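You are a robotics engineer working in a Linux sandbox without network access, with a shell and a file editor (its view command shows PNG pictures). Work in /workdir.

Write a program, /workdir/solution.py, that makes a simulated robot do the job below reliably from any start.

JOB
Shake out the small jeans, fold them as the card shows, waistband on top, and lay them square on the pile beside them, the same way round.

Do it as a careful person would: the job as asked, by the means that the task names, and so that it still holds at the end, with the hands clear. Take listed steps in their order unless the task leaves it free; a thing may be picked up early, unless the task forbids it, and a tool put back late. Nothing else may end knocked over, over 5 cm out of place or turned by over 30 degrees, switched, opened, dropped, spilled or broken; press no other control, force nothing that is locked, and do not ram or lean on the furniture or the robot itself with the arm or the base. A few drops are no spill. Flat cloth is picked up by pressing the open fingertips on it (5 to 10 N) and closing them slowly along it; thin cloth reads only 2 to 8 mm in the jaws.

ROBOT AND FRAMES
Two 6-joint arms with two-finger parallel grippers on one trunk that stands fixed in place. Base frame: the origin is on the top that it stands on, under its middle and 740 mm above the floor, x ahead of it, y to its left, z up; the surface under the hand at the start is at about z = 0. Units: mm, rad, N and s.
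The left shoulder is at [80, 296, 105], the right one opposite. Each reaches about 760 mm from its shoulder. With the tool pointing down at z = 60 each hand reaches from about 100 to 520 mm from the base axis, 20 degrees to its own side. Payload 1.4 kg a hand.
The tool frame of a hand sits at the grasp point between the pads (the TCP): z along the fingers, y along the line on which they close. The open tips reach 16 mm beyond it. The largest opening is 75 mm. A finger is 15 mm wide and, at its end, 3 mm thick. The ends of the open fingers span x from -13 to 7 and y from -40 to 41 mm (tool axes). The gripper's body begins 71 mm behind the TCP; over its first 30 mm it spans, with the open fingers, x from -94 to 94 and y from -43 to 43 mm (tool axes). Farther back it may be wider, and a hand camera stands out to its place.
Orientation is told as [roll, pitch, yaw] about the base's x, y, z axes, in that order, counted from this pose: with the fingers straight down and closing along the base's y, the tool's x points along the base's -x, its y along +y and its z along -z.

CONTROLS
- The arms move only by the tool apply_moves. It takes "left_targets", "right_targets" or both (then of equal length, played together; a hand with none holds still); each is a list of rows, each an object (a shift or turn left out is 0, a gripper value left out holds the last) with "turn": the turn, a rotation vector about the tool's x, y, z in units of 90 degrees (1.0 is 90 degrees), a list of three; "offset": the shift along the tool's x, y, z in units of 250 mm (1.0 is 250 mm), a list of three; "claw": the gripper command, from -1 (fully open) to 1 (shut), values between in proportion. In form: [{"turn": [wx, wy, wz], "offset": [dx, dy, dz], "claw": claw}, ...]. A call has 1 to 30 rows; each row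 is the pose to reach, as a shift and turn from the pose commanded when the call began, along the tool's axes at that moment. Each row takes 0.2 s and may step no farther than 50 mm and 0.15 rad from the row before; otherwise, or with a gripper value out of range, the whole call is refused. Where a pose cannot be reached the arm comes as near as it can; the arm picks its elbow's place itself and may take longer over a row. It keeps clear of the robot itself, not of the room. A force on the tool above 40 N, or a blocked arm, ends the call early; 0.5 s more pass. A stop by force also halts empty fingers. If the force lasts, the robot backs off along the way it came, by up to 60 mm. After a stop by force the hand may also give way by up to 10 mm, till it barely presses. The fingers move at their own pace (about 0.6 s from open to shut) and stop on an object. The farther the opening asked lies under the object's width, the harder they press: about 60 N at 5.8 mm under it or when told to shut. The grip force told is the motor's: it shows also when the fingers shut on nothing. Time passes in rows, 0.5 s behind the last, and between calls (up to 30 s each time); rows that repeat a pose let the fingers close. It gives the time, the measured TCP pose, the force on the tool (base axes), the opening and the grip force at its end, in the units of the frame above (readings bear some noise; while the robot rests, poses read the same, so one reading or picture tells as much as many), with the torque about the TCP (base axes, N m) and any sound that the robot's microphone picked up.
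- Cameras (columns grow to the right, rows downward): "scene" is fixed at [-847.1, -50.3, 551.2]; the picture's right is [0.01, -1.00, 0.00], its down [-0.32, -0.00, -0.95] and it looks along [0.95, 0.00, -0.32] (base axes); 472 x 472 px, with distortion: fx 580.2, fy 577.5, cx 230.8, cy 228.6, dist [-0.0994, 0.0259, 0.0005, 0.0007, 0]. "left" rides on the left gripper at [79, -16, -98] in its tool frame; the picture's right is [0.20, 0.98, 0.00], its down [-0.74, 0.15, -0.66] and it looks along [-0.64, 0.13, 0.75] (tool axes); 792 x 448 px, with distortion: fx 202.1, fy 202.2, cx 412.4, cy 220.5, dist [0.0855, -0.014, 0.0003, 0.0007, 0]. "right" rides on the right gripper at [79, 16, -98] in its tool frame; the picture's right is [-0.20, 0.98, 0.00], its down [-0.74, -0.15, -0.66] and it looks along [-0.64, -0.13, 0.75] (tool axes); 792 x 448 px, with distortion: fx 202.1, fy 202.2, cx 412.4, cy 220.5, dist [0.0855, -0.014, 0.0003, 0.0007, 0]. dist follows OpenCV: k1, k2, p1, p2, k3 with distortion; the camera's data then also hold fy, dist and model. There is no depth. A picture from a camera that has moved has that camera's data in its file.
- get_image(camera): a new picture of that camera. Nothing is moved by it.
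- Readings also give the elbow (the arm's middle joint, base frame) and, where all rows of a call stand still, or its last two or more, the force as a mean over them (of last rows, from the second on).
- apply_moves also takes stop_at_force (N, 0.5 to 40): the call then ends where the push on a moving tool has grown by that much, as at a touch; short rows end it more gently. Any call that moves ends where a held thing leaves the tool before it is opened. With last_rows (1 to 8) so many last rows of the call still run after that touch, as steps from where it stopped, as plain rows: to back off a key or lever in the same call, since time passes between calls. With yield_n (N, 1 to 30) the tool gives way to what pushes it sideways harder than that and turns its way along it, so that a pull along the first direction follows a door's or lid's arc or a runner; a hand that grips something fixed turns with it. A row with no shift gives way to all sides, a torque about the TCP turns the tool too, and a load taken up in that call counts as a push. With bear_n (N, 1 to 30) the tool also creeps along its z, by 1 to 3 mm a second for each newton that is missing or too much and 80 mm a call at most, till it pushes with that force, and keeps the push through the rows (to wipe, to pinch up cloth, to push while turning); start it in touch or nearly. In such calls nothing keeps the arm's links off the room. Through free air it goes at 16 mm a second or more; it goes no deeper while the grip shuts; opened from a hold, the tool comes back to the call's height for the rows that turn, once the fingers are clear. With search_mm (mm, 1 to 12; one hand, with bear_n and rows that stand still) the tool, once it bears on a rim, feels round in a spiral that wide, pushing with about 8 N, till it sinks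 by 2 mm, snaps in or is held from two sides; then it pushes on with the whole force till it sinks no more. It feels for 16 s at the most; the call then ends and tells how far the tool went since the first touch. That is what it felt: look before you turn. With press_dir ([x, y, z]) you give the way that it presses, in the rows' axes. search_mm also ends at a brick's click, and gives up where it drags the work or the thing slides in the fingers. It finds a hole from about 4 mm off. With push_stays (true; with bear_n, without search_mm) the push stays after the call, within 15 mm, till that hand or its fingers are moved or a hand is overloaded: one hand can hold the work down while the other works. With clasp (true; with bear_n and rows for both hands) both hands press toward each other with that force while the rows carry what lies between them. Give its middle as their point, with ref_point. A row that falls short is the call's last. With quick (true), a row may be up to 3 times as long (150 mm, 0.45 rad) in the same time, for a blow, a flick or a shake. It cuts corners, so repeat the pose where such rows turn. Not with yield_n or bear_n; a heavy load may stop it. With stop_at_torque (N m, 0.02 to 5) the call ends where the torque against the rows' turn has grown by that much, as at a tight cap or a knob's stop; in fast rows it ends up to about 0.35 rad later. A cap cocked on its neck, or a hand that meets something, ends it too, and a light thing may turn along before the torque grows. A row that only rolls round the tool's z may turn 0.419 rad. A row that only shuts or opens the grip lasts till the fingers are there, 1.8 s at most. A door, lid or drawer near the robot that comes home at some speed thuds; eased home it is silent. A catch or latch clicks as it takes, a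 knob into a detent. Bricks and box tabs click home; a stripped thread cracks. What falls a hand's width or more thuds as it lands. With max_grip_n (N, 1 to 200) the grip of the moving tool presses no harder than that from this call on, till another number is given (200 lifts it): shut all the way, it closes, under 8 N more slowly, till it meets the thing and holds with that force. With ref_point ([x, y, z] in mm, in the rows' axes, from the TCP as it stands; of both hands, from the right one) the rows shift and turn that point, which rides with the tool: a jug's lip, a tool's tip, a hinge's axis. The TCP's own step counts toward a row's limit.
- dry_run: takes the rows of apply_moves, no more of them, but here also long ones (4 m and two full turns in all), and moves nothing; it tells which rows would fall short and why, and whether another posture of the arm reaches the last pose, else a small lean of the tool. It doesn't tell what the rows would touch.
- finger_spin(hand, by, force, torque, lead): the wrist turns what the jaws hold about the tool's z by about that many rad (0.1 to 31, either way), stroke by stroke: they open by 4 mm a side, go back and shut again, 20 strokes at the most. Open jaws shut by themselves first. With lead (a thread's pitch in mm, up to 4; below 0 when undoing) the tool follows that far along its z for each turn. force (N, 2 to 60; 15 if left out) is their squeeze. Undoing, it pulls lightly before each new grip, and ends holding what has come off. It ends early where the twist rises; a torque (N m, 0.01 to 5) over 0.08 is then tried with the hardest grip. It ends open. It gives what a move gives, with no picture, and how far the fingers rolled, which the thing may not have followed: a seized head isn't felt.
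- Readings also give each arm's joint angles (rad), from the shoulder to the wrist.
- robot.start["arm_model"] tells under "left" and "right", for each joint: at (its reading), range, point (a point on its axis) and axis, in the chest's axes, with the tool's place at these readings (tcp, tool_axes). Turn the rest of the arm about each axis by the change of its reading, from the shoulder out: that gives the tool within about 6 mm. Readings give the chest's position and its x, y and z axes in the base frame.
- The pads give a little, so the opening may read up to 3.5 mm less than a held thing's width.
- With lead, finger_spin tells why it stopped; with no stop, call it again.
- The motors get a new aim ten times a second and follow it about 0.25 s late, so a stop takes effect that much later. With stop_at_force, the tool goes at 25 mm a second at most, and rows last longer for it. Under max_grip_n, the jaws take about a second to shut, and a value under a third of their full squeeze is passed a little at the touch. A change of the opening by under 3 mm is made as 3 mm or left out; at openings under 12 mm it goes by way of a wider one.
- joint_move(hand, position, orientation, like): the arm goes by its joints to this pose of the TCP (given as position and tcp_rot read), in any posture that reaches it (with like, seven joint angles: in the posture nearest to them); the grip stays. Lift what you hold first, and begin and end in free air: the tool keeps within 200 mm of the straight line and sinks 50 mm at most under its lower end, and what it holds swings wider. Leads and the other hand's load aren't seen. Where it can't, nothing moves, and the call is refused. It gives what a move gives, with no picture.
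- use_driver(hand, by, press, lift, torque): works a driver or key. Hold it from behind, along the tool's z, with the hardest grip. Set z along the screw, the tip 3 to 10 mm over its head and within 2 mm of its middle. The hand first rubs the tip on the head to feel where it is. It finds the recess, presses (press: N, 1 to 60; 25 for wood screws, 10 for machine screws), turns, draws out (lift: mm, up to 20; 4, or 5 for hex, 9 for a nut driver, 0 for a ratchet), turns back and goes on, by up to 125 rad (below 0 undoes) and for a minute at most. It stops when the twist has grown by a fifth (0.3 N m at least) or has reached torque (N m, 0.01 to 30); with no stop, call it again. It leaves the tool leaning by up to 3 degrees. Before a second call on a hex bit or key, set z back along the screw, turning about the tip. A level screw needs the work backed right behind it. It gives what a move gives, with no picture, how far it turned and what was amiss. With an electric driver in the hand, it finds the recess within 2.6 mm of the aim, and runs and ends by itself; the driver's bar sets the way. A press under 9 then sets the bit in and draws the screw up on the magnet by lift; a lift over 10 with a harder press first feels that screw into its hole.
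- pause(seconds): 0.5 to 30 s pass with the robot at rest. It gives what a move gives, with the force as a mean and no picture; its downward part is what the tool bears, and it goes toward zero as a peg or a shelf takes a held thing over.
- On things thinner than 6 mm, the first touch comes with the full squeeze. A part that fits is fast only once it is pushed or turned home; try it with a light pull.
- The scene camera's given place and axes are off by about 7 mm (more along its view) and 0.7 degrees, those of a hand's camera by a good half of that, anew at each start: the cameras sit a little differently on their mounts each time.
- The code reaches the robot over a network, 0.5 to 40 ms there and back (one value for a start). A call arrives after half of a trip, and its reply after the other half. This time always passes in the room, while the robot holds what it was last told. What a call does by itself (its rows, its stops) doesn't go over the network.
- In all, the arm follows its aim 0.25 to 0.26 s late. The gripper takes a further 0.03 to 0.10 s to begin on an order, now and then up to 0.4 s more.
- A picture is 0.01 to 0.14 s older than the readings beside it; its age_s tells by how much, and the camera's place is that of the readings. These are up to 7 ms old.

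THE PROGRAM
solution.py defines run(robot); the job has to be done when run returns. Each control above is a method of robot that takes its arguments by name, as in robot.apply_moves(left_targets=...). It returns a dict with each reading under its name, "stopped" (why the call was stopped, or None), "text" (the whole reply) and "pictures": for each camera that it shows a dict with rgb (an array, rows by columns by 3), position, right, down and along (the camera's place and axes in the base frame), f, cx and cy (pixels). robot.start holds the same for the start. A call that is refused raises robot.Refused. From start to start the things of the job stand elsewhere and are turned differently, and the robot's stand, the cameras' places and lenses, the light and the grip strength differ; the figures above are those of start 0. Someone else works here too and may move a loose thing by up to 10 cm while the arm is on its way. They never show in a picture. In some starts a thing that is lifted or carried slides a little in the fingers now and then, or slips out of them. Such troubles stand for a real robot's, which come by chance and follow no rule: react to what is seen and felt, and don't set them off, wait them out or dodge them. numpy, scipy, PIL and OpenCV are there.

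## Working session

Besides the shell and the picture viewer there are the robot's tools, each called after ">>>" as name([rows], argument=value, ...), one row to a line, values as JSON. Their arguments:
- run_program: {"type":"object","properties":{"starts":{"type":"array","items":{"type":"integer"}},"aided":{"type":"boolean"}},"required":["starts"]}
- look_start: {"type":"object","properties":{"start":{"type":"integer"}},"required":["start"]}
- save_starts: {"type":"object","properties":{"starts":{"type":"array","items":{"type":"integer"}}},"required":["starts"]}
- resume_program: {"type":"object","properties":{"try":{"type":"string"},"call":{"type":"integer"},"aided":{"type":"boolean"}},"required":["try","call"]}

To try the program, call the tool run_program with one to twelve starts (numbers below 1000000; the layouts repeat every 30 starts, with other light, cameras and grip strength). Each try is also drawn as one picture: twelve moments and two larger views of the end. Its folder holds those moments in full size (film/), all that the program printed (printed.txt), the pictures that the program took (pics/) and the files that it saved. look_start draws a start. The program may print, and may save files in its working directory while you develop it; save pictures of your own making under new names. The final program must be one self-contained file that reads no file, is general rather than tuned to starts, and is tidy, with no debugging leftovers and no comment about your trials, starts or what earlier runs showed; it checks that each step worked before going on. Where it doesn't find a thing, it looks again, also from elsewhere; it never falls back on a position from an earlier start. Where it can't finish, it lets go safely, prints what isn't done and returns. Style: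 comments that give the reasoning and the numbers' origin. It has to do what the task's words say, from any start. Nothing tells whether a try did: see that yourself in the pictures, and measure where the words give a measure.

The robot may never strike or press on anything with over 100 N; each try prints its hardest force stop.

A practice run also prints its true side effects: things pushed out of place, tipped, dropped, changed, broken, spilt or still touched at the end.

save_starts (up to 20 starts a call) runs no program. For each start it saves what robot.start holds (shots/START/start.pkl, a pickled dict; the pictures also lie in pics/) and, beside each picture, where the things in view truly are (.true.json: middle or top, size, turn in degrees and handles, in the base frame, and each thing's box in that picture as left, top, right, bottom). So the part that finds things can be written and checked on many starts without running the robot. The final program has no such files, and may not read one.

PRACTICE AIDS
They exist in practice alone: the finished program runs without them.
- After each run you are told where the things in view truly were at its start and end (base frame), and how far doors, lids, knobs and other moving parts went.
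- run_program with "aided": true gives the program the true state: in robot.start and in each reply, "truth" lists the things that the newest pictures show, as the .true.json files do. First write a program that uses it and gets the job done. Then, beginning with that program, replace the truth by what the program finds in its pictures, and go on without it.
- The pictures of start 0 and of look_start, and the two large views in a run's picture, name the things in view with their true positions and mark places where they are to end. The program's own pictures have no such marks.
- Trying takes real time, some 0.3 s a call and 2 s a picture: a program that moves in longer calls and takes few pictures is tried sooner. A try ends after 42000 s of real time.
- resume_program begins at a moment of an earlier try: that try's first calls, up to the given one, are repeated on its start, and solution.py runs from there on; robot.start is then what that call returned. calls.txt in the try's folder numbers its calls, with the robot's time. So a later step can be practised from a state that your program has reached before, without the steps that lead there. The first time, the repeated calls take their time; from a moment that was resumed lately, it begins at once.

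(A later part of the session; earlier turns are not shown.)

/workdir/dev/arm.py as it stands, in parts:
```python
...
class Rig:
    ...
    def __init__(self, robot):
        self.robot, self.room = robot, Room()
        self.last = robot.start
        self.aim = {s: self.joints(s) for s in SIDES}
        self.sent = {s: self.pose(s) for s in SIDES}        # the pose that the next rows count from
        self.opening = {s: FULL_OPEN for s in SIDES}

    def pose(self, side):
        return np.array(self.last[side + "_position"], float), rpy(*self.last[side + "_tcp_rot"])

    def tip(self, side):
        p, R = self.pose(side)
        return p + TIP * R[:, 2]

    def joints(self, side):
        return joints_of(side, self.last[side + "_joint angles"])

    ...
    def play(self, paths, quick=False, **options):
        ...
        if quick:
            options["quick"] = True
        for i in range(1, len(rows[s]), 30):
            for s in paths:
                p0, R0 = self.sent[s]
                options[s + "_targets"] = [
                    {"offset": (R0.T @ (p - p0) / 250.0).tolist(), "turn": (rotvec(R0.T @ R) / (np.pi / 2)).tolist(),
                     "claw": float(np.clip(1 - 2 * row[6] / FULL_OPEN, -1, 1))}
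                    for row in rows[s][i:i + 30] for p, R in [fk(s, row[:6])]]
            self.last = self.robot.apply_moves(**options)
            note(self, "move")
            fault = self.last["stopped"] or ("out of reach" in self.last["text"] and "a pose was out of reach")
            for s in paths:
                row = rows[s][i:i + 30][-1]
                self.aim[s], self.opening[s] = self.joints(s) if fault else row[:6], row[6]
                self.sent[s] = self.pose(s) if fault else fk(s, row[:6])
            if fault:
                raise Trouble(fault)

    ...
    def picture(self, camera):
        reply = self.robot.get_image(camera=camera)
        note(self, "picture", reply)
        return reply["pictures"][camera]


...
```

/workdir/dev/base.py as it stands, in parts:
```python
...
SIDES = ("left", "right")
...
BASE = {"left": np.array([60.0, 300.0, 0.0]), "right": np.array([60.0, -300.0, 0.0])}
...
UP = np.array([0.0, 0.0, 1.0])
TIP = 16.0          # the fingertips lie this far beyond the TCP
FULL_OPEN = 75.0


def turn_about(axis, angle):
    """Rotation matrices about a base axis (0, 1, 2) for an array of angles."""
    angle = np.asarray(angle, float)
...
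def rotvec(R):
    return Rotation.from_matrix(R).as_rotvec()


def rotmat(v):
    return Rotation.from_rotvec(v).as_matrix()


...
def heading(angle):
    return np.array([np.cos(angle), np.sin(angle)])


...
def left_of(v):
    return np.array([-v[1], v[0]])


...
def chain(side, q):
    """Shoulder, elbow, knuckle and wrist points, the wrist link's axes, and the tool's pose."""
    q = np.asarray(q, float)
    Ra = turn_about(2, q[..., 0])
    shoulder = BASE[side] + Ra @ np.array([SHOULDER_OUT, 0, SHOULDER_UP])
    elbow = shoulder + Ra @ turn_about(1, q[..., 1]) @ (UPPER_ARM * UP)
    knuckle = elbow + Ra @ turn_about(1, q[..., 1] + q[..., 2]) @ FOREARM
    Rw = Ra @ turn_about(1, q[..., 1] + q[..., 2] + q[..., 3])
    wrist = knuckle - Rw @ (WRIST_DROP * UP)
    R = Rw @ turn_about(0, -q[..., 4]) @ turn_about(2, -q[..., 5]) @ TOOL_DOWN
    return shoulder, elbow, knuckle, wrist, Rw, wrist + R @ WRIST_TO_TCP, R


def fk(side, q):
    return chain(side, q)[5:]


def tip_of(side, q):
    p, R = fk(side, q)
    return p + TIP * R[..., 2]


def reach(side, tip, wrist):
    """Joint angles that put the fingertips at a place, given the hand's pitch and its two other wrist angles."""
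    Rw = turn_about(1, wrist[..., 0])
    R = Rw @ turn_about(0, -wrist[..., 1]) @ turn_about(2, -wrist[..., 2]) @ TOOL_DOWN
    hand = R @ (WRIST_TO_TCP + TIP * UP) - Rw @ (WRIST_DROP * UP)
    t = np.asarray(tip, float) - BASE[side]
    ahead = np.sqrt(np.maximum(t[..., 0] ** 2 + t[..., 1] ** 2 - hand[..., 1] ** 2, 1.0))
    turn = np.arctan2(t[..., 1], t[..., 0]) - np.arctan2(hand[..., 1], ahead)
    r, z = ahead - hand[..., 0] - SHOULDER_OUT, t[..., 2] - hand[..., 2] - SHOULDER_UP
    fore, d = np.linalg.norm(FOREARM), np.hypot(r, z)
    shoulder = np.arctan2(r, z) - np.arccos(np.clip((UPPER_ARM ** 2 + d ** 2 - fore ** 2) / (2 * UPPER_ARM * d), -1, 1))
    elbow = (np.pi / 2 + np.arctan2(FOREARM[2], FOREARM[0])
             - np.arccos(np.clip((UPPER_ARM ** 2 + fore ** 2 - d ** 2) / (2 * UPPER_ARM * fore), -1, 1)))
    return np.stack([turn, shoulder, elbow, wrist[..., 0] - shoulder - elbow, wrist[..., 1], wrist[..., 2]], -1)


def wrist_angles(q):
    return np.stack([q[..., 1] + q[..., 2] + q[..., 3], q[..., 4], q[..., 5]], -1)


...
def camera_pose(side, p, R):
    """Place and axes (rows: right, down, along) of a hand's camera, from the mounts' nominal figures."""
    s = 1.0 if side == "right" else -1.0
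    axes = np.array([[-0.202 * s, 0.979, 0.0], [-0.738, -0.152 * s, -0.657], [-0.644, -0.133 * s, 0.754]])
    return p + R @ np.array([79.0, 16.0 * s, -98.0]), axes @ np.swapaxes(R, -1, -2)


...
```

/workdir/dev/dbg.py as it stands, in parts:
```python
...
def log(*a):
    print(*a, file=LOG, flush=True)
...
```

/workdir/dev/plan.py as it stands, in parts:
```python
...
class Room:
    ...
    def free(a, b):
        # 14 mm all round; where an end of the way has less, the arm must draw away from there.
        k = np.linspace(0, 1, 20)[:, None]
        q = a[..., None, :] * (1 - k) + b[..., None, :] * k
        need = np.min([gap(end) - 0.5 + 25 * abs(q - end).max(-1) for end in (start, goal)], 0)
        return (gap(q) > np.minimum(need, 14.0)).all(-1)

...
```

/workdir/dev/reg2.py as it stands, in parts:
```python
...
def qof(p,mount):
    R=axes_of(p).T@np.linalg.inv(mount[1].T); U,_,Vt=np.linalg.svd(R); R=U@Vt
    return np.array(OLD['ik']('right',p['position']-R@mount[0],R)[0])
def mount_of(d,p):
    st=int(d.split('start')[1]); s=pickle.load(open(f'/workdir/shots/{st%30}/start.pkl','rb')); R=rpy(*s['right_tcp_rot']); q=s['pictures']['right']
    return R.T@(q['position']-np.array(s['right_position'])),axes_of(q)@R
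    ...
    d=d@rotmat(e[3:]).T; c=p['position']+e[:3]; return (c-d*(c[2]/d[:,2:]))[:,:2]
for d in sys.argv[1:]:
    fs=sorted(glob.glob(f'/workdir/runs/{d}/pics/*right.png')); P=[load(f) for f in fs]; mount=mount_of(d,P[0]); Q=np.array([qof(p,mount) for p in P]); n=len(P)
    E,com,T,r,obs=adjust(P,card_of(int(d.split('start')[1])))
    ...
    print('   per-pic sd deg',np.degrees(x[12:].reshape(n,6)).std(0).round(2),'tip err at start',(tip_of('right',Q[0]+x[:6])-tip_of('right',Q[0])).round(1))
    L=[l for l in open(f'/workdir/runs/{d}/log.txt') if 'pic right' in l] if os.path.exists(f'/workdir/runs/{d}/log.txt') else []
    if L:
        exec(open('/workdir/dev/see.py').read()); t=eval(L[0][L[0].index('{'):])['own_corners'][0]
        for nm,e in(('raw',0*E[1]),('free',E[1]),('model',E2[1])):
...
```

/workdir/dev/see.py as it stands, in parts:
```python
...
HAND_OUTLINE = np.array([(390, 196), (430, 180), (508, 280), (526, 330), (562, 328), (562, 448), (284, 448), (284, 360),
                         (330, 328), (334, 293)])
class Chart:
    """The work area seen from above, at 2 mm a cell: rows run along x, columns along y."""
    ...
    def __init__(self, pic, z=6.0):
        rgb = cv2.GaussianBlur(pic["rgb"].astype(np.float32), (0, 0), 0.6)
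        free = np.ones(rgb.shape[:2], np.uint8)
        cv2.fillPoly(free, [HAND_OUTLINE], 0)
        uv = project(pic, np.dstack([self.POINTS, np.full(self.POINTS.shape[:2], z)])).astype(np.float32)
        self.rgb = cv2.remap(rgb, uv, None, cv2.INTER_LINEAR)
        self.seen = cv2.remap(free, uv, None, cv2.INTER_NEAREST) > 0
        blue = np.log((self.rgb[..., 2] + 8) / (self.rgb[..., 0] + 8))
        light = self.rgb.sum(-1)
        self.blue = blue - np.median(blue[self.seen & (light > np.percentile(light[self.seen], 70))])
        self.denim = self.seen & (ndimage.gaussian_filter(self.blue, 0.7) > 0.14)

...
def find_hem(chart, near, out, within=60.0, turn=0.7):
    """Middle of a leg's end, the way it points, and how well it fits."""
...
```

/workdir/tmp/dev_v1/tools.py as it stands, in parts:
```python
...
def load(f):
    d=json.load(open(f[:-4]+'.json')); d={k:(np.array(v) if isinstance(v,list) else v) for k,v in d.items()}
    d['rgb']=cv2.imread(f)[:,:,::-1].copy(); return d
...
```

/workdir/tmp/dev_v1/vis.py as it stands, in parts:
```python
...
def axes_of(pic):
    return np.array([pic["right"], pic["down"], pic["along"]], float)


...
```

```bash
cd /workdir/dev; python3 - <<'E'
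s=open('base.py').read()
s=s.replace('''FULL_OPEN = 75.0
''','''FULL_OPEN = 75.0
# What the motors' readings miss: an angle for each joint and a shift of the whole arm. calibrate() fills these in.
BIAS = {side: np.zeros(6) for side in SIDES}
SHIFT = {side: np.zeros(3) for side in SIDES}
''')
s=s.replace('''    q = np.asarray(q, float)
    Ra = turn_about(2, q[..., 0])
    shoulder = BASE[side] + Ra @''','''    q = np.asarray(q, float) + BIAS[side]
    Ra = turn_about(2, q[..., 0])
    shoulder = BASE[side] + SHIFT[side] + Ra @''')
s=s.replace('''def tip_of(side, q):''','''def as_read(side, q):
    """The tool's pose as the robot itself reckons it."""
    p, R = fk(side, q - BIAS[side])
    return p - SHIFT[side], R


def tip_of(side, q):''')
s=s.replace('''    Rw = turn_about(1, wrist[..., 0])
''','''    wrist = wrist + wrist_angles(BIAS[side])
    Rw = turn_about(1, wrist[..., 0])
''')
s=s.replace("t = np.asarray(tip, float) - BASE[side]\n","t = np.asarray(tip, float) - BASE[side] - SHIFT[side]\n")
s=s.replace("wrist[..., 1], wrist[..., 2]], -1)\n\n\ndef wrist_angles","wrist[..., 1], wrist[..., 2]], -1) - BIAS[side]\n\n\ndef wrist_angles")
open('base.py','w').write(s)
s=open('arm.py').read()
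s=s.replace('''        p, R = self.pose(side)
        return p + TIP * R[:, 2]
''','''        return tip_of(side, self.joints(side))
''')
s=s.replace("for p, R in [fk(s, row[:6])]]","for p, R in [as_read(s, row[:6])]]").replace("if fault else fk(s, row[:6])","if fault else as_read(s, row[:6])")
s=s.replace("p, R = fk(side, q)\n    return np.maximum(np.linalg.norm(np.diff","p, R = as_read(side, q)\n    return np.maximum(np.linalg.norm(np.diff")
s=s.replace('''        self.opening = {s: FULL_OPEN for s in SIDES}
''','''        self.opening = {s: FULL_OPEN for s in SIDES}
        self.mount = np.zeros(6)                            # how the right camera sits off its told place: mm, rad
''')
s=s.replace('''        return reply["pictures"][camera]
''','''        pic = dict(reply["pictures"][camera], joints=self.joints("right"))
        return moved(pic, camera_error(pic["joints"], 0.0, 0.0, self.mount)) if camera == "right" else pic
''')
open('arm.py','w').write(s)
E
cat > cal.py <<'E'


# ------------------------------------------------------------------ calibration
# The hand lies degrees from where it is read, which is centimetres in a picture
# from 40 cm. The table's mottling must look the same from every posture; that
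# gives the joints' hidden angles, and with them the true camera and fingertips.
def moved(pic, error):
    """The picture with its camera shifted (mm) and turned (rad), both in base axes."""
    right, down, along = axes_of(pic) @ rotmat(error[3:]).T
    return dict(pic, position=pic["position"] + error[:3], right=right, down=down, along=along)


def camera_error(q, bias, shift, mount):
    """How the right camera lies off its told pose, with a further bias and shift on top of those known."""
    p0, R0 = as_read("right", q)
    p1, R1 = fk("right", q + bias)
    off = camera_pose("right", p1 + shift + R1 @ mount[:3], R1)[0] - camera_pose("right", p0, R0)[0]
    return np.r_[off, rotvec(R1 @ rotmat(mount[3:]) @ R0.T)]


def grain(chart):
    """The mottling of the bare table, and where it shows."""
    light = np.log(chart.rgb.sum(-1) + 20)
    bare = (chart.seen & (ndimage.gaussian_filter(light, 1) > np.percentile(light[chart.seen], 75) - 0.42)
            & (abs(ndimage.gaussian_filter(chart.blue, 1.5)) < 0.07))
    bare = cv2.erode(bare.astype(np.float32), np.ones((9, 9)))
    fine, broad = (cv2.GaussianBlur(light * bare, (0, 0), s) / (cv2.GaussianBlur(bare, (0, 0), s) + 1e-4) for s in (1.2, 4))
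    spots = (fine - broad) * bare
    return np.clip(spots / (np.sqrt((spots ** 2).sum() / (bare.sum() + 1)) + 1e-6), -3, 3).astype(np.float32), bare


def same_spots(a, b, search, half=20):
    """Pairs of places where two charts show the same patch of table."""
    pairs, wide = [], half + search
    for i in range(wide, a[0].shape[0] - wide, half):
        for j in range(wide, a[0].shape[1] - wide, half):
            patch = np.s_[i - half:i + half + 1, j - half:j + half + 1]
            if min(a[1][patch].mean(), b[1][patch].mean()) < 0.5:
                continue
            fit = cv2.matchTemplate(b[0][i - wide:i + wide + 1, j - wide:j + wide + 1], a[0][patch], cv2.TM_CCORR_NORMED)
            r, c = np.unravel_index(fit.argmax(), fit.shape)
            if fit[r, c] > 0.35 and 0 < r < 2 * search and 0 < c < 2 * search:
                peak = [(v[0] - v[2]) / (2 * (v[0] + v[2]) - 4 * v[1] - 1e-9) for v in (fit[r - 1:r + 2, c], fit[r, c - 1:c + 2])]
                pairs.append([Chart.POINTS[i, j], Chart.POINTS[i, j] + Chart.CELL * (np.array([r, c]) - search + peak)])
    return np.reshape(pairs, (-1, 2, 2))


def calibrate(rig, pics):
    """Find the right arm's bias from pictures taken before any was known; returns them corrected, or None."""
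    home = pics[0]["joints"]
    spread = np.r_[1e-4, 0.008, 0.008, 0.05, 0.05, 0.05, 4.0, [2.0] * 3, [0.005] * 3]     # as the robot's data tell

    def model(x):
        # The fingertips are read nearly right where the arm starts, which ties the chart to the base.
        x = x * spread
        return x[:6], fk("right", home)[0] - fk("right", home + x[:6])[0] + x[6] * UP, x[7:]

    def corrected(x):
        return [moved(p, camera_error(p["joints"], *model(x))) for p in pics]

    def gaps(x):
        now = corrected(x)
        return np.concatenate([hit(now[i], a) - hit(now[j], b) for i, j, a, b in links])

    def hit(pic, sight):
        d = sight @ axes_of(pic)
        return (pic["position"] - d * pic["position"][2] / d[:, 2:])[:, :2]

    def misfit(x, scale):
        g = gaps(x) / scale
        size = np.linalg.norm(g, axis=1, keepdims=True) + 1e-9
        return np.r_[0.5 * (g / size * np.sqrt(np.log1p(size ** 2))).ravel(), x]

    x = np.zeros(len(spread))
    for search, scales in ((32, (12.0, 4.0)), (10, (2.5,)), (5, (1.5,))):
        now = corrected(x)
        grains = [grain(Chart(p, 0.0)) for p in now]
        links = []
        for i in range(len(now)):
            for j in range(i):
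                pairs = same_spots(grains[i], grains[j], search)
                sights = [(np.c_[pairs[:, k], np.zeros(len(pairs))] - p["position"]) @ axes_of(p).T for k, p in enumerate((now[i], now[j]))]
                links.append((i, j, *sights))
        if sum(len(link[2]) for link in links) < 25:
            return None
        for scale in scales:
            x = least_squares(misfit, x, args=(scale,), max_nfev=30).x
    size = np.linalg.norm(gaps(x), axis=1)
    log('calibration', len(size), np.median(size).round(2), np.degrees(model(x)[0]).round(1), model(x)[1].round(1), (model(x)[2] * ([1] * 3 + [57.3] * 3)).round(1))
    if np.median(size) > 4.0:
        return None
    now = corrected(x)
    BIAS["right"], SHIFT["right"], rig.mount = model(x)
    return now
E
python3 - <<'E'
s=open('/workdir/dev/see.py').read()
s=s.replace('''        self.seen = cv2.remap(free, uv, None, cv2.INTER_NEAREST) > 0
''','''        self.seen = cv2.remap(free, uv, None, cv2.INTER_NEAREST) > 0
        self.seen &= np.linalg.norm(self.POINTS - pic["position"][:2], axis=-1) < 2.0 * pic["position"][2]
''').replace("        cv2.fillPoly(free, [HAND_OUTLINE], 0)\n","        cv2.fillPoly(free, [HAND_OUTLINE], 0)\n        free[[0, 1, -2, -1]] = free[:, [0, 1, -2, -1]] = 0\n")
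open('/workdir/dev/see.py','w').write(s)
E
cat > ../tmp/v.py <<'E'
exec(open('/workdir/dev/reg2.py').read().split("for d in sys.argv")[0])
for f in('see','cal'): exec(open(f'/workdir/dev/{f}.py').read())
import time; log=print
class R: pass
for d in sys.argv[1:]:
    BIAS['right']=np.zeros(6); SHIFT['right']=np.zeros(3)
    fs=sorted(glob.glob(f'/workdir/runs/{d}/pics/*right.png')); P=[load(f) for f in fs]; mount=mount_of(d,P[0]); P=[dict(p,joints=qof(p,mount)) for p in P]
    L=[l for l in open(f'/workdir/runs/{d}/log.txt') if 'pic right' in l]; t=np.array(eval(L[0][L[0].index('{'):])['own_corners'][0])
    t0=time.time(); now=calibrate(R,[P[0],P[1],P[3 if len(P)>3 else 2],P[-1]])
    if now:
        a,aa,f=find_hem(Chart(now[1],5.),t[:2]+[48,15],-1.25,40,.3); print('   ',d,round(time.time()-t0,1),(a-52*left_of(heading(aa))-t[:2]).round(1))
E
cd ..; python3 tmp/v.py 011_start{8,42,78,112,128,162,198,232,248,282,318,352}
```

```text
calibration 206 0.35 [-0.   0.1  0.1  1.8  2.  -0.9] [7.9 6.5 0.1] [-1.3 -0.  -1.   0.1 -0.1 -0. ]
    011_start8 1.3 [-2.3  2.6]
calibration 128 0.95 [-0.   0.   0.3 -0.2  0.7 -1.7] [ 0.2  3.2 -6.5] [-3.7 -0.7  0.8 -0.1 -0.4 -0. ]
    011_start42 1.4 [-5.7  2.6]
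calibration 119 0.96 [ 0.   0.2  0.2  4.7 -0.9 -0.9] [20.3 -1.8 -5.9] [-1.8 -2.1 -0.7  0.2 -0.1  0.1]
    011_start78 1.6 [-5.9 -4.3]
calibration 113 2.21 [ 0.   0.1  0.1 -1.2 -3.3  2.4] [ -4.9 -11.4   4.9] [ 2.4 -2.1 -0.4  0.   0.2  0.1]
    011_start112 1.5 [ 1.  -5.4]
calibration 112 1.24 [-0.   0.   0.3  1.8  1.6 -1.7] [ 8.6  5.9 -0.8] [-2.8 -0.4 -1.   0.  -0.4 -0. ]
    011_start128 1.3 [-2.3  2.6]
calibration 128 1.04 [-0.   0.   0.3  0.   0.6 -2.3] [ 1.   3.5 -0.5] [-2.1 -2.5 -1.3  0.1 -0.3  0.1]
    011_start162 1.4 [-3.3  1.6]
calibration 204 1.44 [ 0.   0.3  0.5  3.4 -1.   0.9] [15.7 -3.4  0.2] [ 1.3 -3.4 -0.9  0.2  0.1  0.2]
    011_start198 1.5 [-1.3 -6.3]
calibration 89 2.01 [ 0.   0.1  0.1 -1.4 -2.9  3.1] [ -5.6 -10.8   5.6] [ 1.2 -0.9 -1.3  0.1  0.   0.1]
    011_start232 1.6 [ 3.  -6.4]
calibration 179 0.06 [-0.   0.2  0.   1.9  1.8 -0.7] [ 8.1  5.7 -5. ] [-0.6  1.1  1.1 -0.  -0.1 -0.1]
    011_start248 1.5 [-6.3  2.6]
calibration 203 0.22 [-0.   0.1 -0.  -0.2  1.1 -1.8] [-0.9  4.7 -1.5] [-2.1 -0.7 -0.8  0.2 -0.4  0. ]
    011_start282 1.4 [-3.3 -0.4]
calibration 241 0.33 [ 0.   0.1  0.3  3.6 -1.   1.7] [16.  -4.1 -3.4] [ 2.1 -1.3  0.8 -0.   0.2  0.1]
    011_start318 1.4 [-2.3 -4.3]
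calibration 172 0.04 [ 0.   0.1  0.1 -1.  -2.6  1.8] [-3.5 -9.   2.5] [ 1.3 -0.2  0.2  0.   0.1  0. ]
    011_start352 1.6 [-0.3 -6.4]
```

```bash
cd /workdir; ls; ls dev runs | head -100
```

```text
__pycache__
dev
pics
runs
shots
solution.py
start0
tmp
dev:
arm.py
base.py
base_v1.py
cal.py
crops.py
dbg.py
e1.py
e2.py
e3.py
e4.py
e5.py
e6.py
e7.py
e8.py
e9.py
fake.py
grid.py
kin.py
last.py
mk.sh
mont.py
plan.py
reg.py
reg2.py
see.py
tools.py
vis.py

runs:
003_start0
004_start0
005_start17
006_start12
006_start16
006_start18
006_start8
007_start107
007_start137
007_start167
007_start17
007_start197
007_start227
007_start257
007_start287
007_start317
007_start347
007_start47
007_start77
008_start0
008_start125
008_start156
008_start187
008_start218
008_start249
008_start287
008_start31
008_start317
008_start347
008_start62
008_start94
009_start102
009_start12
009_start132
009_start162
009_start192
009_start222
009_start252
009_start282
009_start312
009_start342
009_start42
009_start72
010_start0
010_start124
010_start155
010_start186
010_start217
010_start248
010_start279
010_start31
010_start310
010_start341
010_start62
010_start93
011_start112
011_start128
011_start162
011_start198
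011_start232
011_start248
011_start282
011_start318
011_start352
011_start42
011_start78
011_start8
```

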